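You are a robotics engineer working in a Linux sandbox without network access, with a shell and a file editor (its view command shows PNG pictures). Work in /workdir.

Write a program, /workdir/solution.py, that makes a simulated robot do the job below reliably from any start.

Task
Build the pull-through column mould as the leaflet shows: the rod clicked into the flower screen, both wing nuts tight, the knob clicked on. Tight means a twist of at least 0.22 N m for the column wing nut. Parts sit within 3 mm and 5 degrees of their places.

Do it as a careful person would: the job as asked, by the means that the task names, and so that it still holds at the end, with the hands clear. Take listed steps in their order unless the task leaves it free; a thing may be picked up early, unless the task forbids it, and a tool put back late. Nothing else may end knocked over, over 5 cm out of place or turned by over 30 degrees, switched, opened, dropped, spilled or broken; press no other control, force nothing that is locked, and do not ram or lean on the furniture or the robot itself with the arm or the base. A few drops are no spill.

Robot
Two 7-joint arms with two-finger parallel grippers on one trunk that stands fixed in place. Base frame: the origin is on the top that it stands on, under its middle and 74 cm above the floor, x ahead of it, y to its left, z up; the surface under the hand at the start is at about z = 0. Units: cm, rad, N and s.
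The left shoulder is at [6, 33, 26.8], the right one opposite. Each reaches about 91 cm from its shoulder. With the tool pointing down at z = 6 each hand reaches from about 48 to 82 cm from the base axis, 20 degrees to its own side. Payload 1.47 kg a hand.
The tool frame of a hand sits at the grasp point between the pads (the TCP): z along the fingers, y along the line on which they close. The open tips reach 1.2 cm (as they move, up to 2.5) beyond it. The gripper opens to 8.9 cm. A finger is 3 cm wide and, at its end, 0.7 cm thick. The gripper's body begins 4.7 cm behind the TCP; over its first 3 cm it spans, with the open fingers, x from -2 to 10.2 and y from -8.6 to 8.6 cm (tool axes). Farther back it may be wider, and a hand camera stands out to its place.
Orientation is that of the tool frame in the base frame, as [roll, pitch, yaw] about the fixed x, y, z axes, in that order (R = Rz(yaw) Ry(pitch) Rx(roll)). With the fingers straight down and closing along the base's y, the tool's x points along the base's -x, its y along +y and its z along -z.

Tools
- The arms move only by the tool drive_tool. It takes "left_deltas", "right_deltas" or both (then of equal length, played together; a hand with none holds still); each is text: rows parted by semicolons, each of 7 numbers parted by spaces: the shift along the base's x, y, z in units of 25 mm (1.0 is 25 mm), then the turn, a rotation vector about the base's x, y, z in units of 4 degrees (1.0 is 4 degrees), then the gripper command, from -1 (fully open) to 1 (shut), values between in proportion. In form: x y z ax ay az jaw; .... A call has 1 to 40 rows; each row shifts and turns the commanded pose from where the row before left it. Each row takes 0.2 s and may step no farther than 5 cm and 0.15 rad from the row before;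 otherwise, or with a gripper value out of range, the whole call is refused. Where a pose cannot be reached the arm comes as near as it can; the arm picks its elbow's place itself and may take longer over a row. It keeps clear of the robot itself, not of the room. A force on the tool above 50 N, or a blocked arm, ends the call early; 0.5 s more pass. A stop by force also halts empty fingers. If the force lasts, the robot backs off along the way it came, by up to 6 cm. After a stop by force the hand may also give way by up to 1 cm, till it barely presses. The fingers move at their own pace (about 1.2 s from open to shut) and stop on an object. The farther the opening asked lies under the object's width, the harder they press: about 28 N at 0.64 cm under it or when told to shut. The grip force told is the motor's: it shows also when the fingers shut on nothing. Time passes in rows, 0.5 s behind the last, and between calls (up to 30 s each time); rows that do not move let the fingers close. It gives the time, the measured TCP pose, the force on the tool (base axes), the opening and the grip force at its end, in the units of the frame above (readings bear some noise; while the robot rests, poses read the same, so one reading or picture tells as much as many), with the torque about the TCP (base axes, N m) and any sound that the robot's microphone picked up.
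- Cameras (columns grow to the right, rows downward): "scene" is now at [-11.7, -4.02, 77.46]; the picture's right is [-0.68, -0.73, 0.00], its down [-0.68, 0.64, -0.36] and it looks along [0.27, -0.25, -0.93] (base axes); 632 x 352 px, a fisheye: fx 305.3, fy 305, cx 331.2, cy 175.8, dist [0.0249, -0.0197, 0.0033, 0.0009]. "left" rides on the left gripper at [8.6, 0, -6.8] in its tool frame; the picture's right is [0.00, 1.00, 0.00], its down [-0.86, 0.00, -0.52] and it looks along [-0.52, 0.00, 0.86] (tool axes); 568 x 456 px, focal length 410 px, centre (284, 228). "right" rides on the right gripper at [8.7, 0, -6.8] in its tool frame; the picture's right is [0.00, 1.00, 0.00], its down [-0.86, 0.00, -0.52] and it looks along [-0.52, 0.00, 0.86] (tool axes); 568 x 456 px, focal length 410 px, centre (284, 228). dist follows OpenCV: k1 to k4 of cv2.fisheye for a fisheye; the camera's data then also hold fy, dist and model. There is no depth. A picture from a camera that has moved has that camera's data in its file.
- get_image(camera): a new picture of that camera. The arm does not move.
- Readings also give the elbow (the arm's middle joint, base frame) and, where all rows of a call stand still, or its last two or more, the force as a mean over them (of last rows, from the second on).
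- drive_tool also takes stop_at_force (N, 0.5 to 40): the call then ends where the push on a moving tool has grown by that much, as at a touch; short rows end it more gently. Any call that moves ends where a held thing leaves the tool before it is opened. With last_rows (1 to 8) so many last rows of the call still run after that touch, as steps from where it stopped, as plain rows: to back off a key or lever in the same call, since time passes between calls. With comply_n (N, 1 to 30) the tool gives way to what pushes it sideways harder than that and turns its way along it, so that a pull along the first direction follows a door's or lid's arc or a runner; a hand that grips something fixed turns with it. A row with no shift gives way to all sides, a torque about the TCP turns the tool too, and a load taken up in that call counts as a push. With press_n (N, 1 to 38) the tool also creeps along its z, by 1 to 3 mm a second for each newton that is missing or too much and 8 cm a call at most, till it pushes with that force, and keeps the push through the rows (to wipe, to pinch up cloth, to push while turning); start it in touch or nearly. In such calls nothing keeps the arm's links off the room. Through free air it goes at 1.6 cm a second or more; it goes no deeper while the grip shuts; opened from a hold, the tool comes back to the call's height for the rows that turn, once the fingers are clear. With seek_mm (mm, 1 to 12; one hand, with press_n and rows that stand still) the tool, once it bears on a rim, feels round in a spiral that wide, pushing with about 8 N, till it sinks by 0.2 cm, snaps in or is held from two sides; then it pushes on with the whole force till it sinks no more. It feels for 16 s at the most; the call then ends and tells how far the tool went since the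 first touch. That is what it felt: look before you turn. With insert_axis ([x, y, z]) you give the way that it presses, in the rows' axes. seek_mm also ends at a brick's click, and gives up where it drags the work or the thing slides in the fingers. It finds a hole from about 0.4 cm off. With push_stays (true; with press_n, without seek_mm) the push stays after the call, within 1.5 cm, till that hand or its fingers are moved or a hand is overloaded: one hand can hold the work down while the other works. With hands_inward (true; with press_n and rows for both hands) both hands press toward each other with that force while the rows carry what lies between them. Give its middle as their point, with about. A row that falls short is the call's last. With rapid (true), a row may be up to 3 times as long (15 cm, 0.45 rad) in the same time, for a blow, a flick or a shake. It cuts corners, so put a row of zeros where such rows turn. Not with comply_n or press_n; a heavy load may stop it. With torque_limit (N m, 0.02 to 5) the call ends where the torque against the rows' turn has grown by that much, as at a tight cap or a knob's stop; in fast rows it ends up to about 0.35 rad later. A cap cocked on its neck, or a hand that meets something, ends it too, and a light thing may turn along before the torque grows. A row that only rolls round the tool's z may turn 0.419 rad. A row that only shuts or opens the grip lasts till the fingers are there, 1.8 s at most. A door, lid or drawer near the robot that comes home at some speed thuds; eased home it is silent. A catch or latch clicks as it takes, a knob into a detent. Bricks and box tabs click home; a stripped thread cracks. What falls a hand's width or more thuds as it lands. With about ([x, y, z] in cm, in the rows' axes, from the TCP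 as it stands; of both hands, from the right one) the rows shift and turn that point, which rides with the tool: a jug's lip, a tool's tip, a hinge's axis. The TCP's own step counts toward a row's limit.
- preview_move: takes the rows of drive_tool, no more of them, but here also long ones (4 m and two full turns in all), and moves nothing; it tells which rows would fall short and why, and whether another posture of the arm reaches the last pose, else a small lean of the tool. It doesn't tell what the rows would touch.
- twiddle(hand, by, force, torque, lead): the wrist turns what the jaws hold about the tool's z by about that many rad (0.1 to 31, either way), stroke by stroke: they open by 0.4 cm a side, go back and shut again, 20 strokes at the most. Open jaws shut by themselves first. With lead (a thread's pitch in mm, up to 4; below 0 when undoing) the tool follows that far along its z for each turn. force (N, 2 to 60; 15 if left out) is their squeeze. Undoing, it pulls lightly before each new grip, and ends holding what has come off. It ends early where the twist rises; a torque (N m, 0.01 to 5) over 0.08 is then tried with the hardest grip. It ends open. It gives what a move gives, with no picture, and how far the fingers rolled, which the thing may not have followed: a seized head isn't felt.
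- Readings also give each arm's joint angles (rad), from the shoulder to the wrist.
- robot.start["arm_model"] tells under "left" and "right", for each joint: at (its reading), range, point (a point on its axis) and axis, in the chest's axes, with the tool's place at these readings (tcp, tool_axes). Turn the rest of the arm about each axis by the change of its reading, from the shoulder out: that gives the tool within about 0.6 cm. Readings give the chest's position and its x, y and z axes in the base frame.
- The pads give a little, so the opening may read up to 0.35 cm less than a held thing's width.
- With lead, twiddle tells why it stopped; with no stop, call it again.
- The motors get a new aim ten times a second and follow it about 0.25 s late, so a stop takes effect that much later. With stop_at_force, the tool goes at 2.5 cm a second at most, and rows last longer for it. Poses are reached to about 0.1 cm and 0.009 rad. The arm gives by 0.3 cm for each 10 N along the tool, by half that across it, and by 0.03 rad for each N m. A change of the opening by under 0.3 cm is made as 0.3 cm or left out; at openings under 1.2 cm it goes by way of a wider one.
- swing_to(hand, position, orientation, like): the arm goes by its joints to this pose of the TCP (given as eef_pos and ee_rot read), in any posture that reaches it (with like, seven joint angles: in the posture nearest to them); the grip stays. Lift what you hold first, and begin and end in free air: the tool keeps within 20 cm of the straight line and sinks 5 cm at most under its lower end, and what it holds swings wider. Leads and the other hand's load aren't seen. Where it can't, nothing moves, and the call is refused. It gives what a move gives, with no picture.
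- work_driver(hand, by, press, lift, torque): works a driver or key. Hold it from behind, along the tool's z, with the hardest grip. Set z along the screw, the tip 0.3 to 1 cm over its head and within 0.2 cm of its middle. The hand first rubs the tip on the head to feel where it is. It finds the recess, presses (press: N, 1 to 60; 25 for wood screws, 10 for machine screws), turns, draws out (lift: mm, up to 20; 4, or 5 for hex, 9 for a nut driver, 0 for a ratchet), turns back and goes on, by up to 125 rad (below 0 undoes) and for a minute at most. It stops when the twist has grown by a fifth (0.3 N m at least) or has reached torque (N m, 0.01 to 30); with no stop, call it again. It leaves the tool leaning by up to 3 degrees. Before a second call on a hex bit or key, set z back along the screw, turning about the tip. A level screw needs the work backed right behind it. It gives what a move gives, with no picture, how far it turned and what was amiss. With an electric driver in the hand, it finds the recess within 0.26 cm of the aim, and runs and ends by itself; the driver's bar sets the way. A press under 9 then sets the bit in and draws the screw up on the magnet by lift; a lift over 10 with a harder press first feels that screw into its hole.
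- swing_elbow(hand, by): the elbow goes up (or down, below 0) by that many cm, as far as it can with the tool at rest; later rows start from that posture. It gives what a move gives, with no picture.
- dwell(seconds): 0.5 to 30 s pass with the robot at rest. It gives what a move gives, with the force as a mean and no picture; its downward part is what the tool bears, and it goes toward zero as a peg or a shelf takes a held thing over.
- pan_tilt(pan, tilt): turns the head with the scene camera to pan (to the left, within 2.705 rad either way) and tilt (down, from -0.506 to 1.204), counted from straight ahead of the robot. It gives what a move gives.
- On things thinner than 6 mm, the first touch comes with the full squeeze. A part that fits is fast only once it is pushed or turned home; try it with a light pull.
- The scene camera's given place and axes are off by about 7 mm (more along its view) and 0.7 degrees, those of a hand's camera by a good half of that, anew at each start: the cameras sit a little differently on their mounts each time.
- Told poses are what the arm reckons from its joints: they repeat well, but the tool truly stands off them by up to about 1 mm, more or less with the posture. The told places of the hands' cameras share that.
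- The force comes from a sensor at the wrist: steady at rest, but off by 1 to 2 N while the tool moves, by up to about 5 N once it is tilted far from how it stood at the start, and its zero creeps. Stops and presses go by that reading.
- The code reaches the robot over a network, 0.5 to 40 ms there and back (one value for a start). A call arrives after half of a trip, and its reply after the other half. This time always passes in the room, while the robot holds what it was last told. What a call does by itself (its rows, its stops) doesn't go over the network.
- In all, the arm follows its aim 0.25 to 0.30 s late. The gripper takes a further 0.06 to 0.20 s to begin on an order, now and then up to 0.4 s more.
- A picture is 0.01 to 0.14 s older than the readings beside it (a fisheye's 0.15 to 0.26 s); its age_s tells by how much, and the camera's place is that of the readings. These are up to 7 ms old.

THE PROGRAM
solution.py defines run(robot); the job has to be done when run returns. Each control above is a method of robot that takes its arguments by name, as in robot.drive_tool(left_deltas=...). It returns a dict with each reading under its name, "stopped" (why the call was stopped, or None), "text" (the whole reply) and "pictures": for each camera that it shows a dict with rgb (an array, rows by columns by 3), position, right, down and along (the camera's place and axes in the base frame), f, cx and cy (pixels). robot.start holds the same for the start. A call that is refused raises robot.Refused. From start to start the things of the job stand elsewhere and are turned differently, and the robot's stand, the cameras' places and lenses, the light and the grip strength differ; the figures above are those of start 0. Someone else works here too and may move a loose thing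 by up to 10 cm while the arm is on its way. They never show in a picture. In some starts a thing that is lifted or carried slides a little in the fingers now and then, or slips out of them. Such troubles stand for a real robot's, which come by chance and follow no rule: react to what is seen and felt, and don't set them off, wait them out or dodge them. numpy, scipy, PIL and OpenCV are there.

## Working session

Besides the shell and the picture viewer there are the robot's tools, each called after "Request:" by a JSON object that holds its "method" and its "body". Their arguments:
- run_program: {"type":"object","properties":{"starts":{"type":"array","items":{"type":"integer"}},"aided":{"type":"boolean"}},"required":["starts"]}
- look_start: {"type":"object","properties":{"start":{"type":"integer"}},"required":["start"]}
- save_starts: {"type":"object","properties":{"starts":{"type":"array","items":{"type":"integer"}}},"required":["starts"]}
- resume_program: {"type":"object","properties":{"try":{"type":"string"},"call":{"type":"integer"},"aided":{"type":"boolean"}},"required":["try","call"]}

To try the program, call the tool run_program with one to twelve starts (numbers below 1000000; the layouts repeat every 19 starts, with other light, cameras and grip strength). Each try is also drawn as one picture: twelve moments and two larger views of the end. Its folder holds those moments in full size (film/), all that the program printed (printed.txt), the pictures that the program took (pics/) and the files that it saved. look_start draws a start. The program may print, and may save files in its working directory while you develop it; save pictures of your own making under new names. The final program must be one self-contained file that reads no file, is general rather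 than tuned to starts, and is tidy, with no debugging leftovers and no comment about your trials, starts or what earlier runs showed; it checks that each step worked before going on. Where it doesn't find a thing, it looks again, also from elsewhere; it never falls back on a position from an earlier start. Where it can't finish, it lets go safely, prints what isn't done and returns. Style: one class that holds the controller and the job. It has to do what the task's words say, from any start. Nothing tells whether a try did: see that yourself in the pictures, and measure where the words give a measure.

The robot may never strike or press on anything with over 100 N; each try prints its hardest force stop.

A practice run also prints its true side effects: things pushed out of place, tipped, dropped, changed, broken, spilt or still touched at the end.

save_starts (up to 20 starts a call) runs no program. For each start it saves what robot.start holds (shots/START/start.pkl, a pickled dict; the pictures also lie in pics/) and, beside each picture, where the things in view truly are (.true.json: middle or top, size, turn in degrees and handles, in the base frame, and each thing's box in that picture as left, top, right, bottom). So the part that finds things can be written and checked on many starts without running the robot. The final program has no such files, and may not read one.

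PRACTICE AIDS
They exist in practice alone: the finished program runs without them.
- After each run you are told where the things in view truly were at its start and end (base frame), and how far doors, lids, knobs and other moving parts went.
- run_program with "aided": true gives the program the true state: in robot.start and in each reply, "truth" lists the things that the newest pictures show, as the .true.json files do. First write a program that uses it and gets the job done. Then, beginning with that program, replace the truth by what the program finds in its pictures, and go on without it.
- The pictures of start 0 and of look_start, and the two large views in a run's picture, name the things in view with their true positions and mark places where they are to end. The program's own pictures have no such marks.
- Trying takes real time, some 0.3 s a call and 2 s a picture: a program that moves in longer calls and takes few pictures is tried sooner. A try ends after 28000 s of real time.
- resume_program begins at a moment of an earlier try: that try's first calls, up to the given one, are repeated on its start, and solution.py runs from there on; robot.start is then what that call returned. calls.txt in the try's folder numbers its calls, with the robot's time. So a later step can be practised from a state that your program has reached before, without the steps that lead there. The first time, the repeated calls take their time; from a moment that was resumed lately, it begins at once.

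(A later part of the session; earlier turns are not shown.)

```bash
cd /workdir && cat src/a_head.py src/c_motion.py
```

```text
"""Builds the pull-through column mould in the order of its leaflet.

Lengths are in cm, forces in N, torques in N m and angles in degrees unless a name says otherwise.
A pose is a 4 x 4 matrix in the base frame. A part's frame sits in the middle of its foot, with z up
and x along its length.
"""
from itertools import product
from types import SimpleNamespace

import cv2
import numpy as np
from numpy.linalg import inv as inverse
from scipy import ndimage, optimize
from scipy.spatial import ConvexHull, distance
from scipy.spatial.transform import Rotation

HANDS = ("right", "left")
PARK_BEARING = {"right": -145.0, "left": 80.0}
READY_BEARING = {"right": 29.0, "left": -16.0}
HIGH_UP = 38.0                # a hand at this height is clear of everything
WRIST_SPAN = (10.6, 63.5)     # least and greatest distance from a shoulder to its wrist
MAX_ROLL = 150.0              # of the last joint, with a reserve
FULL_OPENING = 8.9
TOOL_DOWN = np.diag([-1.0, 1.0, -1.0])

FAINT_EDGE = 0.035            # change of brightness or colour from one pixel to the next
CELL = 0.25                   # of the maps of the table
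TABLE = np.stack(np.meshgrid(np.arange(-6, 74, CELL), np.arange(-68, 42, CELL), [0.0], indexing="ij"), -1)[:, :, 0]

SURVEY = ((24, -51), (43, -42), (28, -21), (43, -13), (39, 11), (20, 7))
COMMON_GROUND = (32, 0, 0)    # both hands get at things there


def table_of(columns, **rows):
    return {kind: SimpleNamespace(**dict(zip(columns, row))) for kind, row in rows.items()}


# level: height at which a thing is mapped; low and high: its brightness, warmth and magenta against wood;
# afar and close: the least score at which it counts as seen from above and from close by;
# turn: how far its turn may be misjudged at first (0 where it is round).
LOOKS = table_of(
    ("level", "low", "high", "afar", "close", "turn"),
    base=(1.2, (-9, -9, -0.1), (-0.25, -0.2, 0.2), 0.25, 0.35, 10),
    plug=(1.0, (-9, -0.2, 0.4), (9, 0.48, 9), 0.30, 0.38, 0),
    screen=(0.4, (-9, -9, -9), (9, 0.0, -0.17), 0.25, 0.42, 0),
    knob=(1.5, (-9, 0.42, 0.25), (9, 9, 9), 0.20, 0.40, 0),
    bar=(1.0, (-0.5, -9, -0.05), (9, -0.19, 0.15), 0.33, 0.36, 10),
    rest=(0.4, (-9, -9, -0.1), (-0.5, -0.15, 0.2), 0.31, 0.35, 0),
    rod=(0.4, (-1.2, -9, -0.4), (9, 9, 0.15), 0.20, 0.35, 0),
    tube=(6.0, (-0.8, -0.7, -0.08), (0.5, 0.15, 0.08), 0.16, 0.25, 0),
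    nut=(1.2, (-1.2, -9, -0.05), (9, -0.13, 0.15), 0.15, 0.40, 90),
    paper=(0.0, (-9, -0.42, -0.05), (9, -0.1, 0.15)))

LEAFLET_FOOT = 9.65           # from the front edge of a standing leaflet to its ridge
LEAFLET_TOP = 26.5
POST_SPACING = 6.0            # from the middle of the base
POST_TOP = 17.0
NUT_HOME = 15.0               # the top of the guide bar
NUT_TORQUE = (0.34, 1.0)      # the least and the most; the job asks for 0.22, and the nut also rubs on the bar
NUT_STIFFNESS = 0.0125        # growth of that torque for each degree
NUT_PRESS = 15.0              # keeps the base from turning with a nut
WING_PLAY = 27.0              # the fingers turn this far round a nut before they push its wings

# width: between the fingers; opening: of the gripper round it; tip: height of the fingertips over its foot;
# seat: height of the foot in the mould; entry: where it first meets the mould; over: from where it is lowered
# straight down; fallen: the tilts at which it can lie; holds: where along its length it may be taken then.
PARTS = table_of(
    ("radius", "height", "width", "opening", "tip", "seat", "entry", "over", "fallen", "holds"),
    plug=(3.1, 2.05, 4.9, 7.0, 0.55, 1.4, 1.9, 14.5, (170,), (0,)),
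    screen=(2.4, 2.2, 1.6, 3.6, 0.7, 3.1, 3.5, 14.5, (131, 180), (0,)),
    rod=(0.4, 17.0, 0.8, 3.2, 13.4, 3.9, 5.3, 6.8, (90,), (6, 4, 1.5, -1.5)),
    tube=(2.9, 12.0, 5.8, 7.6, 9.0, 1.8, 3.9, 22.3, (90,), (3, 4.5, 1)),
    bar=(1.1, 1.2, 2.2, 4.0, 0.25, 13.8, 20.8, 22.3, (90,), (0, -3, 3, -6, 6)),
    nut=(1.9, 2.0, 1.6, 3.6, 0.25, 15.6, 17.0, 18.5, (90, 180), (0,)),
    knob=(1.35, 2.8, 2.7, 4.6, 0.5, 19.5, 20.8, 22.3, (88, 180), (0,)))
ROD_IN_REST = 0.5             # height of its foot
ROD_BRASS = 2.38              # length of its brass foot
TUBE_LEANS = (-25, -35, 25)   # so that the top of the rod passes the palm
# Where a part is tried, one after the other, when it does not go down: ahead of the hand, and across.
PROBES = [(0, 0)] + [(r * np.cos(a), r * np.sin(a))
                     for r in (0.17, 0.36, 0.55) for a in np.radians((0, 180, 60, 240, 120, 300))]
STEPS = ("plug", "screen", "rod", "tube", "bar", "first nut", "second nut", "knob")
CLICKING = ("rod", "knob")
ATTEMPTS = 7                  # at each step


# ---------------------------------------------------------------------- poses

def rotation(vector_rad):
    return Rotation.from_rotvec(vector_rad).as_matrix()


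def turn_between(a, b):
    """The rotation vector (rad, base axes) that takes the axes of pose a to those of pose b."""
    return Rotation.from_matrix(b[:3, :3] @ a[:3, :3].T).as_rotvec()


def about_z(angle):
    c, s = np.cos(np.radians(angle)), np.sin(np.radians(angle))
    return np.array([[c, -s, 0.0], [s, c, 0.0], [0.0, 0.0, 1.0]])


def about_y(angle):
    c, s = np.cos(np.radians(angle)), np.sin(np.radians(angle))
    return np.array([[c, 0.0, s], [0.0, 1.0, 0.0], [-s, 0.0, c]])


def about_x(angle):
    return about_z(-90) @ about_y(angle) @ about_z(90)


def frame(position=(0.0, 0.0, 0.0), axes=np.eye(3)):
    pose = np.eye(4)
    pose[:3, :3], pose[:3, 3] = axes, position
    return pose


def upright(x, y, z=0.0, yaw=0.0):
    return frame((x, y, z), about_z(yaw))


def carry(pose, points):
    return np.asarray(points) @ pose[:3, :3].T + pose[:3, 3]


def shifted(pose, x=0.0, y=0.0, z=0.0):
    return frame((x, y, z)) @ pose


def spun(pose, angle):
    """The pose turned about the vertical through its own origin."""
    return frame(pose[:3, 3], about_z(angle) @ pose[:3, :3])


def unit(vectors):
    return vectors / (np.linalg.norm(vectors, axis=-1, keepdims=True) + 1e-12)


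def wrap(angle, period=360.0):
    return (angle + period / 2) % period - period / 2


def bearing(vector):
    return np.degrees(np.arctan2(vector[1], vector[0]))


def tilt_of(pose):
    return np.degrees(np.arctan2(np.linalg.norm(pose[:2, 2]), pose[2, 2]))


def heading_of(tool):
    """The bearing towards which the hand camera looks."""
    return bearing(tool[:3, 1]) - 90


def apart(a, b):
    """The distance between two poses as seen from above."""
    return np.linalg.norm(a[:2, 3] - b[:2, 3])


def alike(a, b, slack):
    return apart(a, b) < slack and np.linalg.norm(turn_between(a, b)) < 0.4 * slack


def tool_axes(heading, lean=0.0):
    """Fingers down with the camera looking towards heading; a lean swings the tips that way too."""
    return about_z(heading) @ about_y(-lean) @ TOOL_DOWN


def tip_reach(opening):
    """How far the fingertips stand beyond the TCP: they swing on links."""
    return np.sqrt(4.2 ** 2 - (opening / 2 - 1.4) ** 2) - 1.7


def ramp(a, b, step=3.0, turn_rad=0.13):
    """Evenly spaced poses from just after a up to b."""
    shift, turn = b[:3, 3] - a[:3, 3], turn_between(a, b)
    count = int(max(1, np.ceil(np.linalg.norm(shift) / step), np.ceil(np.linalg.norm(turn) / turn_rad)))
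    return [frame(a[:3, 3] + shift * t, rotation(turn * t) @ a[:3, :3]) for t in np.arange(1, count + 1) / count]


# ---------------------------------------------------------------------- shapes of the hand and the parts

def hand_boxes(opening):
    """The hand as boxes in the tool frame, mirrored in y: x, y and z limits and a corner radius."""
    y, tip = opening / 2, tip_reach(opening)
    return np.array([
        (-1.5, 1.5, y, y + 0.75, tip - 1.3, tip, 0.0),
        (-1.55, 1.55, y, y + 1.35, tip - 3.8, tip - 1.3, 0.0),
        (-1.55, 1.55, y, y + 2.3, tip - 5.4, tip - 3.8, 0.3),
        (-1.4, 1.4, y, y + 3.3, tip - 6.5, tip - 5.4, 0.6),
        (-0.8, 0.8, y, min(y + 5.0, 8.6), tip - 9.3, tip - 6.5, 0.2),
        (-2.1, 2.1, -5.2, 5.2, -7.7, -4.6, 0.5),
        (-3.4, 3.4, -5.0, 5.0, -12.0, -7.7, 2.2),
        (-3.75, 3.75, -4.6, 4.6, -15.0, -12.0, 3.0),
        (-3.9, 3.9, -3.9, 3.9, -28.0, -15.0, 3.8),
        (-1.1, 1.1, -5.4, 5.4, -17.7, -15.5, 0.0),
        (-5.8, -3.0, -1.7, 1.7, -12.2, -7.7, 0.0),
        (3.0, 8.0, -0.5, 0.5, -13.0, -9.0, 0.0),
        (7.1, 10.9, -1.5, 1.5, -10.3, -6.5, 0.0)])


def hand_points(opening):
    """Points all over the hand, in the tool frame."""
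    boxes = hand_boxes(opening)
    mix = np.array(list(product((0, 0.5, 1), repeat=3)))[:, None]
    points = (boxes[:, 0:6:2] * mix + boxes[:, 1:6:2] * (1 - mix)).reshape(-1, 3)
    return np.vstack([points, points * (1, -1, 1)])


def over_table(pose, opening):
    """How far the hand could sink; all but its pads have to keep a margin."""
    points = hand_points(opening)
    return np.min(carry(pose, points)[:, 2] - 0.4 * (points[:, 2] < 0))


def clearance(pose, opening, balls):
    """The least gap between the hand at pose and the balls (rows of x, y, z and radius)."""
    boxes = hand_boxes(opening)
    points = carry(inverse(pose), balls[:, :3])
    points[:, 1] = np.abs(points[:, 1])
    near = np.hypot(points[:, 0], points[:, 1]) < 16.0 + balls[:, 3]
    if not near.any():
        return 5.0
    low, high, corner = boxes[:, 0:6:2], boxes[:, 1:6:2], boxes[:, 6]
    outside = np.maximum(low - points[near, None], points[near, None] - high)
    flat = outside[..., :2] + corner[:, None]
    across = np.linalg.norm(np.maximum(flat, 0), axis=-1) + np.minimum(flat.max(-1), 0) - corner
    along = outside[..., 2]
    gaps = np.hypot(np.maximum(across, 0), np.maximum(along, 0)) + np.minimum(np.maximum(across, along), 0)
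    return min(5.0, (gaps.min(1) - balls[near, 3]).min())


def body_balls(kind):
    """Balls that fill a thing, in its own frame."""
    if kind == "base":
        balls = [(x, y, 0.6, 0.85) for x in np.linspace(-7.2, 7.2, 10) for y in np.linspace(-4.2, 4.2, 6)]
        for x in (-POST_SPACING, POST_SPACING):
            balls += [(x, 0, z, 0.3) for z in np.arange(2.7, POST_TOP)] + [(x, 0, 13.4, 0.6)]
    elif kind == "tube":
        balls = [(*about_z(a)[:2, 0] * 2.4, z, 0.6) for a in range(0, 360, 30) for z in np.linspace(0.5, 11.5, 7)]
    elif kind == "rod":
        balls = [(0, 0, z, 0.4) for z in np.linspace(0.4, 16.6, 18)]
    elif kind == "rest":
        balls = [(0, 0, 0, 2.4), (0, 0, 2.6, 1.1)]
    elif kind == "bar":
        balls = [(x, y, 0.6, 0.65) for x in np.linspace(-6.8, 6.8, 13) for y in (-0.5, 0.5)]
    elif kind == "nut":
        balls = [(x, 0, 1.0, 1.0) for x in (-1, 0, 1)]
    else:
        part = PARTS[kind]
        size = min(part.height / 2, part.radius)
        balls = [(*about_z(a)[:2, 0] * (part.radius - size), part.height / 2, size) for a in range(0, 360, 45)]
    return np.array(balls, float)


def kind_of(name):
    return name.split()[-1]


class MouldBuilder:
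    """Finds the parts with the hand cameras and puts them together, checking every step."""

    def __init__(self, robot):
        self.robot = robot
        self.troubles = (RuntimeError, ValueError, robot.Refused)
        self.reading = robot.start
        chest = np.array(robot.start["chest position"])
        self.shoulder = {h: chest + robot.start["arm_model"][h]["point"][0] for h in HANDS}
        self.aim = {h: self.tool(h) for h in HANDS}
        self.opening = {h: FULL_OPENING for h in HANDS}
        self.hand = "left"        # the one at work, which is parked before the other begins
        self.columns = np.array([(x, y, z, 6.3) for x, y, _ in (chest, *self.shoulder.values())
                                 for z in range(0, 30, 4)])
        self.mount = {h: np.eye(4) for h in HANDS}    # where a camera truly sits, seen from its told pose
        self.calibrated = []
        self.wood = {}            # per hand: the tone of the table in its camera
        self.bare = np.zeros(TABLE.shape[:2], bool)
        self.off_table = ~self.bare
        self.poses = {}           # of the things on the table and in the mould
        self.fitted = []          # names of the parts in the mould
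        self.leaflets = self.clutter = np.zeros((0, 4))
        self.load = None          # what the hand holds: name, width, and pose in the tool frame
        self.sounds = ""

    # ------------------------------------------------------------------ readings

    def tool(self, hand=None):
        hand = hand or self.hand
        axes = Rotation.from_euler("xyz", self.reading[hand + "_ee_rot"]).as_matrix()
        return frame(self.reading[hand + "_eef_pos"], axes)

    def sense(self, what):
        return np.array(self.reading[f"{self.hand}_{what}"], float)

    def note(self, reading):
        self.reading = reading
        self.sounds += str(reading.get("heard", ""))

    def clicked(self):
        return "snap" in self.sounds or "click" in self.sounds

    # ------------------------------------------------------------------ moving

    def rows(self, hand, steps):
        """Rows for steps, which are poses or openings, with the aim and opening that they end on."""
        aim, opening, rows = self.aim[hand], self.opening[hand], []
        for step in steps:
            shift = turn = np.zeros(3)
            if np.ndim(step):
                shift, turn = np.round(step[:3, 3] - aim[:3, 3], 2), np.round(turn_between(aim, step), 3)
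                aim = frame(aim[:3, 3] + shift, rotation(turn) @ aim[:3, :3])
            else:
                opening = step
            numbers = [*shift / 2.5, *np.degrees(turn) / 4, 1 - 2 * opening / FULL_OPENING]
            rows.append(" ".join(f"{number:.5f}" for number in numbers))
        return {hand + "_deltas": "; ".join(rows)}, aim, opening

    def drive(self, steps, **options):
        """Takes the working hand through the steps; False where it was stopped on the way."""
        hand = self.hand
        for first in range(0, len(steps), 40):
            rows, self.aim[hand], self.opening[hand] = self.rows(hand, steps[first:first + 40])
            self.note(self.robot.drive_tool(**rows, **options))
            if self.reading["stopped"]:
                self.aim[hand] = self.tool()
            self.check_load()
            if self.reading["stopped"]:
                return False
        return True

    def check_load(self):
        gone = "left the tool" in str(self.reading["stopped"])
        if self.load and (gone or self.sense("width") < self.load.width - 0.55):
            lost, self.load = self.load, None
            self.poses[lost.name] = upright(*self.tool()[:2, 3])
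            raise RuntimeError(f"the {lost.name} slipped out of the fingers")

    def move(self, goal, step=3.0, **options):
        return self.drive(ramp(self.aim[self.hand], goal, step), **options)

    def rise(self, height, step=2.0):
        return self.move(shifted(self.aim[self.hand], z=height), step)

    def grip(self, opening):
        self.drive([opening])

    def rest(self, rows=3):
        """Stands still, which gives a steady force reading."""
        self.drive([self.aim[self.hand]] * rows)

    def miss(self, goal):
        """How far the tool, in free air, is from goal. An aim that it has not reached is given up."""
        tool = self.tool()
        miss = max(np.linalg.norm(tool[:3, 3] - goal[:3, 3]), 12 * np.linalg.norm(turn_between(tool, goal)))
        if miss > 0.5:
            self.aim[self.hand] = tool
        return miss

    def settle(self, goal, point=(0.0, 0.0, 2.0), slack=0.04):
        """Moves to goal and takes up the joints' play, till point (tool frame) is where it should be or touches."""
        aim = goal
        for _ in range(5):
            if not self.move(aim, 1.0, stop_at_force=8):
                break
            self.aim[self.hand] = goal
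            miss = carry(goal, point) - carry(self.tool(), point)
            level = np.linalg.norm(turn_between(self.tool(), goal)) < 0.012
            if level and np.linalg.norm(miss[:2]) < slack and abs(miss[2]) < 0.1:
                break
            aim = shifted(goal, *0.7 * miss) if level else goal @ inverse(self.tool()) @ goal

    def wrist(self, hand, pose):
        """Where the wrist is with the tool at pose, and the roll that this asks of the last joint."""
        along = pose[:3, 2]
        flange = pose[:3, 3] - 24.7 * along
        forearm = unit((flange - self.shoulder[hand]) * (1, 1, 0)) - (0, 0, 1.1 * (1 + along[2]))
        outward = unit(forearm - along * (forearm @ along))
        return flange - 7.6 * outward, -bearing(outward @ pose[:3, :2])

    def within_span(self, hand, pose):
        """The pose, drawn towards the shoulder where the arm is too short for it."""
        arm = self.wrist(hand, pose)[0] - self.shoulder[hand]
        longest = np.sqrt(max(WRIST_SPAN[1] ** 2 - arm[2] ** 2, 1.0))
        return shifted(pose, *unit(arm[:2]) * min(0.0, longest - np.linalg.norm(arm[:2])))

    def bodies(self, without=()):
        """Balls for the things of the job, apart from the load."""
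        balls = [np.zeros((0, 4))]
        for name, pose in self.poses.items():
            if name not in without and not (self.load and self.load.name == name):
                body = body_balls(kind_of(name))
                balls.append(np.c_[carry(pose, body[:, :3]), body[:, 3]])
        return np.vstack(balls)

    def obstacles(self, without=()):
        """Balls for everything that the hand has to keep off."""
        return np.vstack([self.leaflets, self.clutter, self.bodies(without)])

    def strain(self, hand, pose, opening, balls):
        """How awkward a pose is for a hand; infinite where it is out of reach or in collision."""
        wrist, roll = self.wrist(hand, pose)
        span = np.linalg.norm(wrist - self.shoulder[hand])
        stretched = pose[:2, 2] @ unit(pose[:2, 3] - self.shoulder[hand][:2]) > 0.15 - 0.8 * pose[2, 2]
        if not WRIST_SPAN[0] < span < WRIST_SPAN[1] or abs(roll) > MAX_ROLL or stretched:
            return np.inf
        gap = min(clearance(pose, opening, balls), clearance(pose, opening, self.columns),
                  np.min(np.linalg.norm(balls[:, :3] - wrist, axis=1) - balls[:, 3], initial=20.0) - 6.5)
        if gap < 0.25:
            return np.inf
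        return 4.0 * max(0.0, 2.0 - gap) ** 2 + (roll / 120) ** 4 + 0.5 * max(0.0, span - 58, 16 - span)

    def arc(self, hand, start, goal, height):
        """Poses at one height from over start to over goal, round the shoulder, with the wrist in range."""
        def polar(pose):
            arm = pose[:2, 3] - self.shoulder[hand][:2]
            tilt = np.cross((0, 0, -1), pose[:3, 2])
            tilt = unit(tilt) * np.arctan2(np.linalg.norm(tilt), -pose[2, 2])
            heading = bearing(-rotation(-tilt) @ pose[:3, 0])
            roll = self.wrist(hand, pose)[1]
            heading = bearing(arm) + 180 - roll + wrap(heading - bearing(arm) - 180 + roll)
            return np.r_[np.linalg.norm(arm), bearing(arm), heading, about_z(-heading) @ tilt]

        a, b = polar(start), polar(goal)
        change = np.abs(b - a)
        length = max(change[0], np.radians(change[1]) * max(a[0], b[0]))
        count = int(max(length / 3, change[2] / 15, *change[3:] * 6)) + 2
        poses = []
        for radius, angle, heading, *tilt in np.linspace(a, b, count):
            position = (*self.shoulder[hand][:2] + radius * about_z(angle)[:2, 0], height)
            poses.append(self.within_span(hand, frame(position, about_z(heading) @ rotation(tilt) @ TOOL_DOWN)))
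        return poses

    def safe_height(self, hand, pose, points, balls):
        """How high the tool has to be at a pose for the wrist and points (tool frame) to pass over the balls."""
        wrist = self.wrist(hand, pose)[0]
        points = np.vstack([carry(pose, points), wrist + list(product((-4, 4), (-4, 4), [-6]))])
        reach = np.linalg.norm(points[:, :2] - pose[:2, 3], axis=1).max() + 8.0
        balls = balls[np.linalg.norm(balls[:, :2] - pose[:2, 3], axis=1) < reach]
        below = distance.cdist(points[:, :2], balls[:, :2]) < balls[:, 3] + 2.5
        tops = np.where(below, balls[:, 2] + balls[:, 3], 2.0).max(1, initial=2.0)
        arm = wrist - self.shoulder[hand]
        cramped = 17.0 ** 2 - arm[:2] @ arm[:2]
        unfolded = np.sqrt(cramped) - arm[2] if cramped > 0 else -np.inf
        return pose[2, 3] + max(np.max(tops + 2.5 - points[:, 2]), unfolded)

    def route(self, hand, start, goal, opening, load=None):
        """Corners of a way from start up, across and down to goal. A load goes no higher than it has to."""
        balls = self.obstacles([load.name] if load else [])
        level = max(start[2, 3], goal[2, 3], 23.0)
        across = self.arc(hand, start, goal, level)
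        heights = np.array([self.safe_height(hand, pose, hand_points(opening), balls) for pose in across])
        if load:
            body = body_balls(kind_of(load.name))
            points = np.vstack([corners_of(kind_of(load.name), load.pose), carry(load.pose, body[:, :3])])
            balls = np.vstack([balls, (*self.poses["base"][:2, 3], POST_TOP - 5.0, 5.0)])
            level = [self.safe_height(hand, pose, points, balls) for pose in across]
        heights = ndimage.maximum_filter1d(np.maximum(heights, level).clip(max=45.0), 3)
        heights[[0, -1]] = np.maximum(heights[[0, -1]], (start[2, 3], goal[2, 3]))
        heights = np.minimum(np.maximum.accumulate(heights), np.maximum.accumulate(heights[::-1])[::-1])
        corners = [shifted(pose, z=height - pose[2, 3]) for pose, height in zip([start, *across[1:-1], goal], heights)]
        return [self.within_span(hand, pose) for a, b in zip([start] + corners, corners + [goal])
                for pose in ramp(a, b, 6.0, 0.3)] + [goal]

    def lift_elbow(self):
        """Swings the elbow back up where it has drifted to one side."""
        shoulder = self.shoulder[self.hand]
        sideways = about_z(bearing(self.wrist(self.hand, self.tool())[0] - shoulder))[:, 1]
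        if abs((self.sense("elbow") - shoulder) @ sideways) > 12.0:
            self.note(self.robot.swing_elbow(hand=self.hand, by=30.0))
            self.check_load()

    def travel(self, goal, slack=0.5):
        """Takes the working hand to goal over everything that stands on the table, with the elbow kept up."""
        corners = self.route(self.hand, self.aim[self.hand], goal, float(self.sense("width")), self.load)
        while corners:
            leg, corners = [self.aim[self.hand]] + corners[:10], corners[10:]
            steps = [pose for a, b in zip(leg, leg[1:]) if not np.allclose(a, b)
                     for pose in ramp(a, b, 3.0 if self.load else 4.0, 0.14)]
            free = self.drive(steps)
            miss, sag = self.miss(leg[-1]), leg[-1][2, 3] - self.tool()[2, 3]
            if not free or sag > 3.0 or miss > slack + 3.0 * bool(corners):
                raise RuntimeError(f"the {self.hand} hand did not get to {np.round(goal[:3, 3], 1)}")
            self.lift_elbow()

    def in_reach(self, corners):
        """Asks the robot whether the working hand can follow these poses."""
        stride = -(-len(corners) // 39)
        rows = self.rows(self.hand, corners[:-1:stride] + corners[-1:])[0]
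        return "fall short" not in self.robot.preview_move(**rows)["text"]

    def climb(self, height=HIGH_UP):
        """Lifts the hand straight up, and points it down where that is not enough; False where it stays low."""
        for axes in (self.aim[self.hand][:3, :3], tool_axes(heading_of(self.tool()))):
            start = self.aim[self.hand]
            if start[2, 3] < height:
                goal = frame((*start[:2, 3], height), axes)
                steps = [self.within_span(self.hand, pose) for pose in ramp(start, goal)]
                self.drive(steps)
                self.miss(steps[-1])
                self.lift_elbow()
            if self.tool()[2, 3] > height - 4.0:
                return True
        return False

    def swing(self, goal, radius):
        """Swings the working arm, high up and in short arcs, to a bearing from its shoulder."""
        hand = self.hand
        if not self.climb():
            raise RuntimeError(f"the {hand} hand cannot be lifted clear")
        start = bearing(self.tool()[:3, 3] - self.shoulder[hand])
        for angle in np.linspace(start, goal, int(abs(goal - start) / 70) + 2)[1:]:
            position = np.r_[self.shoulder[hand][:2] + radius * about_z(angle)[:2, 0], HIGH_UP]
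            orientation = Rotation.from_matrix(tool_axes(angle + 180)).as_euler("xyz")
            first_joint = np.radians(angle) * self.robot.start["arm_model"][hand]["axis"][0][2]
            self.note(self.robot.swing_to(hand=hand, position=position.tolist(), orientation=orientation.tolist(),
                                          like=[float(first_joint), 0.0, 0.0, 1.7, 0.0, 1.5, 0.0]))
            self.aim[hand] = self.tool()

    def nearest_hand(self, place):
        return min(HANDS, key=lambda h: np.linalg.norm(place[:2] - self.shoulder[h][:2]) + 15.0 * (h != self.hand))

    def use(self, hand):
        """Makes hand the working one, with its upper arm untwisted, and parks the other."""
        if hand != self.hand:
            self.swing(PARK_BEARING[self.hand], 52.0)
            self.hand = hand
            self.swing(READY_BEARING[hand], 38.0)
        elif abs(self.sense("joint angles")[2]) > 1.0:
            self.swing(READY_BEARING[hand], 38.0)
        if "base" in self.poses and hand not in self.calibrated:
            self.calibrate()
```

```bash
cd /workdir && cat src/e_job.py src/z_run.py
```

```text
    # ------------------------------------------------------------------ choosing grips

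    def standing_grips(self, name, rough):
        """Ways to take a standing part; a rough grip only serves to move it to a better place."""
        kind = kind_of(name)
        part = PARTS[kind]
        leans = {"tube": TUBE_LEANS, "plug": (0, 10, -10, 18, -18)}.get(kind, (0, 10, -10, 18, -18, 26, -26))
        headings = (0, 180) if kind == "bar" or (kind == "nut" and not rough) else range(0, 360, 15)
        offsets = (0.0, -3.0, 3.0) if kind == "bar" else (0.0,)
        opening = part.opening + 2.0 * (rough and kind == "nut")
        if rough:
            leans, offsets = (0, 15, 30, 45, -15, -30), (0.0, -3.0, 3.0, -6.5, 6.5) if kind == "bar" else (0.0, 0.8)
        for lean, offset, heading in product(leans, offsets, headings):
            axes = tool_axes(heading, lean)
            tips = about_z(heading) @ (-offset, 0, part.tip + 1.5 * abs(np.sin(np.radians(lean))))
            pose = frame(tips - axes[:, 2] * tip_reach(part.width), axes)
            if over_table(self.poses[name] @ pose, part.width) > 0.1:
                yield SimpleNamespace(pose=pose, width=part.width, opening=opening, rough=rough, style=(lean, offset),
                                      cost=0.3 * abs(lean - leans[0]) + (lean > 0) + 2 * abs(offset))

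    def fallen_grips(self, name):
        """Rough grips across the widest place of a fallen part; the nearer to upright they can stand it, the better."""
        kind, lying = kind_of(name), self.poses[name]
        part, length = PARTS[kind], np.eye(3)[0 if kind == "bar" else 2]
        on_the_way = np.vstack([body_balls(kind) - (*height * lying[2, :3], 0) for height in range(4)])
        for side, heading, lean in product((0, 90) if kind == "bar" else (0,), range(0, 360, 15), range(-180, 180, 10)):
            axes = about_x(side) @ tool_axes(heading, lean)
            _, slant, rise = lying[2, :3] @ axes
            contacts, width = pinch_of(kind, axes[:, 1]) if abs(slant) < 0.52 and rise < -0.3 else (None, np.inf)
            for later, hold in enumerate(part.holds if width < 6.5 else ()):
                shift = hold * length - 0.8 * axes[:, 2] * bool(side)    # a bar on its side is taken by its upper edge
                for pose, margin in pinch_poses(lying, axes, contacts + shift, width):
                    if clearance(pose, width + 2.4, on_the_way) > 0.3:
                        stood = stand_up(kind, pose, width + 1.2)
                        leans = 180 - np.array([tilt_of(lying @ pose), tilt_of(stood @ pose)])
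                        tipping = max(0.0, tilt_of(stood) - bearing((part.height, part.width)) / 2)
                        drop = corners_of(kind, stood)[:, 2].min()
                        cost = 0.1 * tilt_of(stood) + 0.2 * tipping * part.height + 3 * drop + later + 4 / margin
                        cost += np.sum((leans / 30) ** 2) + 12 * abs(slant) + leans[0] * (kind == "rod")
                        yield SimpleNamespace(pose=pose, width=width, opening=width + 2.4, rough=True,
                                              style=(lean, hold, round(margin, 2)), cost=cost)

    def seat(self, name):
        """Where a part belongs in the mould."""
        x = {"first nut": POST_SPACING, "second nut": -POST_SPACING}.get(name, 0.0)
        return self.poses["base"] @ upright(x, 0, PARTS[kind_of(name)].seat)

    def seat_turns(self, hand, name, grip):
        """The turns of a part on its seat that a hand can make with this grip, as (cost, turn), best first."""
        part = PARTS[kind_of(name)]
        balls = self.obstacles([name, *{"plug", "screen", "tube", "bar"} & set(self.fitted)])
        balls = balls[balls[:, 2] > 2.0]
        options = []
        for turn in (0, 180) if name == "bar" else range(0, 360, 15):
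            pose = spun(self.seat(name), turn) @ grip
            over = shifted(pose, z=part.over - part.seat)
            if apart(self.within_span(hand, over), over) < 0.01:
                options.append((self.strain(hand, pose, part.width + 1.2, balls), turn))
        return sorted(option for option in options if np.isfinite(option[0]))

    def seat_turn(self, name, grip):
        """The best of these turns that the robot says the working hand can reach, or None."""
        load = SimpleNamespace(name=name, pose=inverse(grip))
        for _, turn in self.seat_turns(self.hand, name, grip)[:8]:
            goal = spun(self.seat(name), turn) @ grip
            if self.in_reach(self.route(self.hand, self.aim[self.hand], goal, PARTS[kind_of(name)].width, load)):
                return turn
        return None

    def choose_grip(self, name, tried):
        """Picks the hand and the grip for a part, unlike the tool poses already tried, and brings that hand to work."""
        pose, balls = self.poses[name], self.obstacles([name])
        standing = [self.standing_grips(name, rough) for rough in (False, True) if tilt_of(pose) < 25]
        for grips in standing + [self.fallen_grips(name)]:
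            options, placing = [], {}
            for grip, hand in product(grips, HANDS):
                cost = grip.cost + self.strain(hand, pose @ grip.pose, grip.opening, balls) + 5.0 * (hand != self.hand)
                if np.isfinite(cost) and not grip.rough:
                    if (hand, grip.style) not in placing:
                        placing[hand, grip.style] = min(self.seat_turns(hand, name, grip.pose), default=(np.inf,))[0]
                    cost += placing[hand, grip.style]
                if np.isfinite(cost):
                    cost += sum(15.0 for old in tried if alike(old, pose @ grip.pose, 1.5))
                    options.append((cost, hand, grip))
            options.sort(key=lambda option: option[0])
            for hand in dict.fromkeys(option[1] for option in options):
                self.use(hand)
                useless = []
                for grip in [option[2] for option in options if option[1] == hand][:60]:
                    if grip.style in useless:
                        continue
                    way = self.route(hand, self.aim[hand], pose @ grip.pose, grip.opening)
                    descent = [shifted(pose @ grip.pose, z=height) for height in range(2, 24, 2)]
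                    gap = min(clearance(corner, grip.opening, balls) for corner in way[-5:] + descent)
                    if gap > 0.2 and self.in_reach(way):
                        if grip.rough or self.seat_turn(name, grip.pose) is not None:
                            self.trace("grip", name, grip.style, grip.rough)
                            return grip
                        useless.append(grip.style)
        raise RuntimeError(f"no hand can take the {name} where it is")

    # ------------------------------------------------------------------ handling

    def still_there(self, name, slack):
        """Looks at a part again; False where it has been moved."""
        expected = self.poses[name]
        return self.locate(name) and alike(self.poses[name], expected, slack)

    def take(self, name):
        """Picks a part up, looking at it again on the way in case it has been moved."""
        tried = []
        for _ in range(10):
            if name == "rod" and tilt_of(self.poses[name]) > 25:
                self.search("rest")    # it is to be stood up there
            grip = self.choose_grip(name, tried)
            goal = self.poses[name] @ grip.pose
            hover = corners_of(kind_of(name), self.poses[name])[:, 2].max() + 2.0 - over_table(goal, grip.width)
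            tried.append(goal)
            self.grip(grip.opening)
            self.travel(shifted(goal, z=hover), slack=1.5)
            if not self.still_there(name, 1.0):
                continue
            goal = self.poses[name] @ grip.pose
            self.move(shifted(goal, z=hover - 1.0))
            if self.move(shifted(goal, z=0.3), 0.5, stop_at_force=6) and self.miss(shifted(goal, z=0.3)) < 0.5:
                self.settle(goal)
                if not self.still_there(name, 0.6 if grip.rough else 0.3):
                    continue
                if self.close_on(name, grip):
                    self.rise(4.5, 1.0)
                    if not grip.rough:
                        return
                    self.set_aside()
                    continue
            self.move(shifted(goal, z=hover))
            self.search(name)
        raise RuntimeError(f"could not get hold of the {name}")

    def close_on(self, name, grip):
        """Shuts the fingers on a part; False, with the fingers open again, where they do not find its width."""
        self.grip(grip.width - 1.0 if grip.width > 3.0 else 0.0)
        if not grip.width - 0.45 < self.sense("width") < max(grip.width + 0.45, grip.opening - 1.7):
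            self.grip(grip.opening)
            return False
        pose = inverse(grip.pose) if grip.rough else inverse(self.tool()) @ self.poses[name]
        centred = shifted(pose, y=-middle_of(kind_of(name), pose)[1])
        self.load = SimpleNamespace(name=name, width=grip.width, pose=centred)
        return True

    def holding_at(self, place, height=0.0):
        """The tool's pose that holds the load at a height over a place."""
        return shifted(place, z=height) @ inverse(self.load.pose)

    def feel_down(self, place, probe, near, slack):
        """Lowers the load from near over a place, shifted by a probe; False, and up again, where it stops short."""
        aim = shifted(place, *about_z(heading_of(self.tool()))[:, :2] @ probe)
        self.settle(self.holding_at(aim, near), self.load.pose[:3, 3])
        for force in (5, 9):
            self.move(self.holding_at(aim, -0.6), 0.2, stop_at_force=force)
            gap = (self.tool() @ self.load.pose)[2, 3] - place[2, 3]
            self.trace("gap", self.load.name, gap)
            if gap < slack or self.clicked():
                return True
        self.move(self.holding_at(aim, max(near, gap) + 0.7), 0.5)
        return False

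    def free_places(self):
        """Places where the load can be stood down and both hands can get at it, best first."""
        free = self.bare & ~self.off_table & ~footprint(self.obstacles())
        room = np.minimum(ndimage.distance_transform_edt(free) * CELL, 10.0)[::12, ::12].ravel()
        places = TABLE[::12, ::12].reshape(-1, 3)
        cost = 0.05 * np.linalg.norm(places - self.tool()[:3, 3], axis=1) - room
        cost += 0.1 * np.linalg.norm(places - COMMON_GROUND, axis=1)
        rest = [carry(self.poses["rest"], (0, 0, ROD_IN_REST))] * (self.load.name == "rod")
        return rest + list(places[cost.argsort()[:40]])

    def set_aside(self):
        """Puts the load down on a free place, as upright as the grip allows, and sees how it has come to stand."""
        name, hand = self.load.name, self.hand
        balls, opening = self.obstacles(), min(FULL_OPENING, self.sense("width") + 1.2)
        stood = stand_up(kind_of(name), inverse(self.load.pose), opening)
        for free in self.free_places():
            cost, turn = min((self.strain(hand, self.holding_at(upright(*free, turn) @ stood), opening, balls), turn)
                             for turn in range(0, 360, 15))
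            place = upright(*free, turn) @ stood
            goal = self.holding_at(place)
            if np.isfinite(cost) and self.in_reach(self.route(hand, self.aim[hand], goal, opening, self.load)):
                self.travel(self.holding_at(place, 5.0), slack=1.5)
                if any(self.feel_down(place, probe, 3.8, 1.5) for probe in PROBES[:None if free[2] else 1]):
                    break
        else:
            raise RuntimeError(f"there is no room to put the {name} down")
        self.load, self.poses[name] = None, place
        self.grip(opening)
        self.move(self.aim[hand] @ frame((0, 0, -2.0)), 1.0)
        self.rise(corners_of(kind_of(name), place)[:, 2].max() + 4.5 - self.tool()[2, 3])
        if tilt_of(self.tool()) < 145:
            self.climb()
            self.search(name)
        else:
            self.locate(name)

    def bring_over(self):
        """Carries the load to just over its seat; gives the turn with which it is to go on."""
        name = self.load.name
        part = PARTS[kind_of(name)]
        for _ in range(3):
            self.locate_load()
            turn = self.seat_turn(name, inverse(self.load.pose))
            if turn is None:
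                break
            above = self.holding_at(spun(self.seat(name), turn), part.over - part.seat + 2.5)
            self.travel(self.within_span(self.hand, above), slack=1.5)
            if self.check("base", self.locate_load()):
                self.move(self.holding_at(spun(self.seat(name), turn), part.over - part.seat))
                return turn
            self.search("base")
        raise RuntimeError(f"the {self.hand} hand cannot bring the {name} to the mould")

    def insert(self):
        """Lowers the load into the mould till it is felt to stand on its seat."""
        name = self.load.name
        part = PARTS[kind_of(name)]
        turn, near = self.bring_over(), part.entry - part.seat + 0.5
        self.move(self.holding_at(spun(self.seat(name), turn), near + 0.7), 0.5, stop_at_force=6)
        for probe in PROBES:
            self.check("base", self.locate_load())
            self.poses[name] = spun(self.seat(name), turn)
            if self.feel_down(self.poses[name], probe, near, 0.6 if name in CLICKING else 0.25):
                return
        raise RuntimeError(f"the {name} does not go down onto its seat")

    def push(self, force, depth=0.6):
        """Pushes straight down till a click is heard, the force is reached or the hand has sunk by depth."""
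        floor = self.tool()[2, 3] - depth
        for _ in range(40):
            felt = self.sense("force")
            if self.clicked() or felt[2] > force or self.tool()[2, 3] < floor:
                break
            self.drive([shifted(self.aim[self.hand], *np.clip(0.015 * felt[:2], -0.05, 0.05), -0.25)] * 3)
        self.trace("push")
        aim = self.aim[self.hand]
        self.move(shifted(aim, z=self.tool()[2, 3] - aim[2, 3]))

    def place(self, name):
        """Takes a part from the table to its seat, and sees that it stays there."""
        part = PARTS[kind_of(name)]
        self.sounds = ""
        self.take(name)
        self.insert()
        clear = shifted(self.aim[self.hand], z=part.height - part.tip + 2.0)
        if name == "plug":
            self.push(10.0)
        if name in CLICKING:
            self.push(26.0, 4.0 if name == "rod" else 0.6)    # a rod that slides in the fingers meets the palm
        self.load = None
        self.grip(part.width + 1.2)
        self.move(clear, 2.0)
        if not self.on_seat(name, [self.look()]):
            raise RuntimeError(f"the {name} is not seen on its seat")

    def press_home(self, name):
        """Pushes a part that has not clicked in the grip with the fingertips on its top."""
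        self.grip(0.0)
        top = carry(self.poses[name], (0, 0, PARTS[name].height)) + (0, 0, tip_reach(0.0))
        pose = frame(top, tool_axes(bearing(top - self.shoulder[self.hand]) + 180))
        self.travel(shifted(pose, z=2.0))
        self.settle(shifted(pose, z=1.0))
        self.move(shifted(pose, z=-0.5), 0.2, stop_at_force=4)
        self.push(30.0)
        self.rise(2.0)
        if not self.clicked():
            raise RuntimeError(f"the {name} does not click")

    # ------------------------------------------------------------------ wing nuts

    def nut_station(self, name):
        """Brings a hand to work that can turn over a nut; gives its pose with the last joint in the middle."""
        position = (*self.seat(name)[:2, 3], NUT_HOME + 0.8 + tip_reach(2.2))
        balls = self.obstacles(self.fitted + [name, "base"])
        options = []
        for hand, bias in product(HANDS, (0, -40, 40)):
            pose = frame(position, tool_axes(bearing(position - self.shoulder[hand]) + 180 + bias))
            cost = max(self.strain(hand, spun(pose, turn), 4.8, balls) for turn in range(-90, 91, 30))
            options.append((cost + 5.0 * (hand != self.hand), hand, pose))
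        for _, hand, pose in sorted(options, key=lambda option: option[0]):
            self.use(hand)
            sweep = [spun(pose, turn) for turn in (45, 90, 0, -45, -90)]
            if self.in_reach(self.route(hand, self.aim[hand], pose, 4.8) + sweep):
                return pose
        raise RuntimeError(f"no hand can turn the {name}")

    def run_down(self, name):
        """Spins a nut down its post between loosely shut fingers, which push the wings but cannot drag the post."""
        middle = self.nut_station(name)
        self.grip(4.8)
        wings = wrap(bearing(self.poses[name][:3, 0]) - bearing(middle[:3, 0]), 180)

        def sweep(a, b, step):
            return [spun(middle, turn) for turn in np.linspace(a, b, int(abs(b - a) / step) + 2)[1:]]

        self.travel(shifted(spun(middle, wings), z=3.0))
        if not self.on_seat(name, [self.look()]):
            raise RuntimeError(f"the {name} is not on its post")
        middle[:2, 3] = self.poses[name][:2, 3]
        self.move(spun(middle, wings), 0.5, stop_at_force=6)
        self.settle(spun(middle, wings))
        if self.miss(spun(middle, wings)) > 0.5:
            raise RuntimeError(f"the fingers do not get round the {name}")
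        self.grip(2.2)
        for _ in range(20):
            if not self.drive(sweep(wings, -90, 15), torque_limit=0.11):
                self.trace("strokes", _)
                return middle
            self.drive([4.8] + sweep(-90, 90, 22) + [2.2])
            wings = 90
        raise RuntimeError(f"the {name} does not take its thread")

    def twist(self, samples):
        """The torque against a clockwise turn, as a mean of several readings."""
        torques = []
        for _ in range(samples):
            self.rest(2)
            torques.append(self.sense("ft_torque")[2])
        return np.mean(torques)

    def turn_on(self, turn, room):
        """Grips a snug nut and turns it on, bearing down on it; gives the torque and the turn still to be made."""
        zero, bias = self.twist(3), self.sense("force")
        self.grip(0.0)
        spread = self.sense("width") + 0.13
        floor = self.tool()[2, 3] - 0.4    # fingertips on the bar would rub on it
        torque = 0.0
        while min(turn, room) > 0:
            felt = self.sense("force") - bias
            sink = np.clip(0.03 * (felt[2] - NUT_PRESS), -0.3 * (self.tool()[2, 3] > floor), 0.1)
            step = 7.0 if torque < 0.5 else 3.0
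            self.move(shifted(spun(self.aim[self.hand], -step), *np.clip(0.01 * felt[:2], -0.06, 0.06), sink))
            now = self.twist(2) - zero
            torque, turn, room = max(torque, now), turn - step, room - step
            for _ in range(10):    # where the wings force the fingers apart, the nut is given time to follow
                if self.sense("width") > spread:
                    self.rest(8)
            if self.sense("width") > spread or now < torque - 0.25:    # it is at its end, or the base turns along
                turn = 0.0
            elif torque > NUT_TORQUE[0]:
                turn = min(turn, (NUT_TORQUE[1] - torque) / NUT_STIFFNESS)
        self.trace('tight', turn, torque)
        self.move(spun(self.tool(), 6.0))
        self.grip(4.8)
        return torque, turn

    def tighten(self, name, middle):
        """Turns a snug nut tight, with a fresh grip where the wrist runs out of room."""
        torque, turn = 0.0, 150.0
        while turn > 0:
            at = wrap(bearing(self.tool()[:3, 0]) - bearing(middle[:3, 0]))
            wings = wrap(at + WING_PLAY - 40, 180) + 40
            self.drive([4.8] + [spun(middle, angle) for angle in np.linspace(at, wings, 26)])
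            self.settle(shifted(spun(middle, wings), z=-0.1))
            reached, turn = self.turn_on(turn + WING_PLAY, wings + 125)
            torque, middle[:2, 3] = max(torque, reached), self.tool()[:2, 3]
        self.poses[name] = upright(*self.seat(name)[:2, 3], NUT_HOME, bearing(self.tool()[:3, 0]) + WING_PLAY)
        self.rise(3.0)
        self.locate("base")
        if torque < NUT_TORQUE[0]:
            raise RuntimeError(f"the {name} does not come tight")

    # ------------------------------------------------------------------ the job

    def fit(self, name):
        """Brings one part to its seat, unless it is there already, and fastens it."""
        if name not in self.fitted:
            self.place(name)
        if name in CLICKING and not self.clicked():
            self.press_home(name)
        if kind_of(name) == "nut":
            self.tighten(name, self.run_down(name))

    def let_go(self):
        """Lifts the hand clear, and puts down what it still holds."""
        if self.load:
            self.climb(self.tool()[2, 3] + 3.0)
            self.set_aside()
        elif self.sense("gripper_force") > 3.0:
            self.grip(min(FULL_OPENING, self.sense("width") + 2.0))
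        self.climb()

    def persist(self, step, name=None):
        """Does a step, starting it afresh where it goes wrong."""
        for attempt in range(ATTEMPTS):
            try:
                if attempt:
                    self.let_go()
                    if name:
                        self.search(name)
                return step(name) if name else step()
            except self.troubles as trouble:
                if attempt == ATTEMPTS - 1:
                    raise
                print(f"Trying again: {trouble}.")

    def build(self):
        """Does the whole job, and ends with the hands clear whether or not it worked."""
        to_do = list(STEPS)
        try:
            self.persist(self.survey)
            while to_do:
                self.persist(self.fit, to_do[0])
                to_do.pop(0)
            print("The mould is built.")
        except self.troubles as trouble:
            print(f"Stopped: {trouble}. Not done: {', '.join(to_do)}.")
        try:
            self.let_go()
        except self.troubles as trouble:
            print(f"The hand is not clear: {trouble}.")


def run(robot):
    MouldBuilder(robot).build()
```

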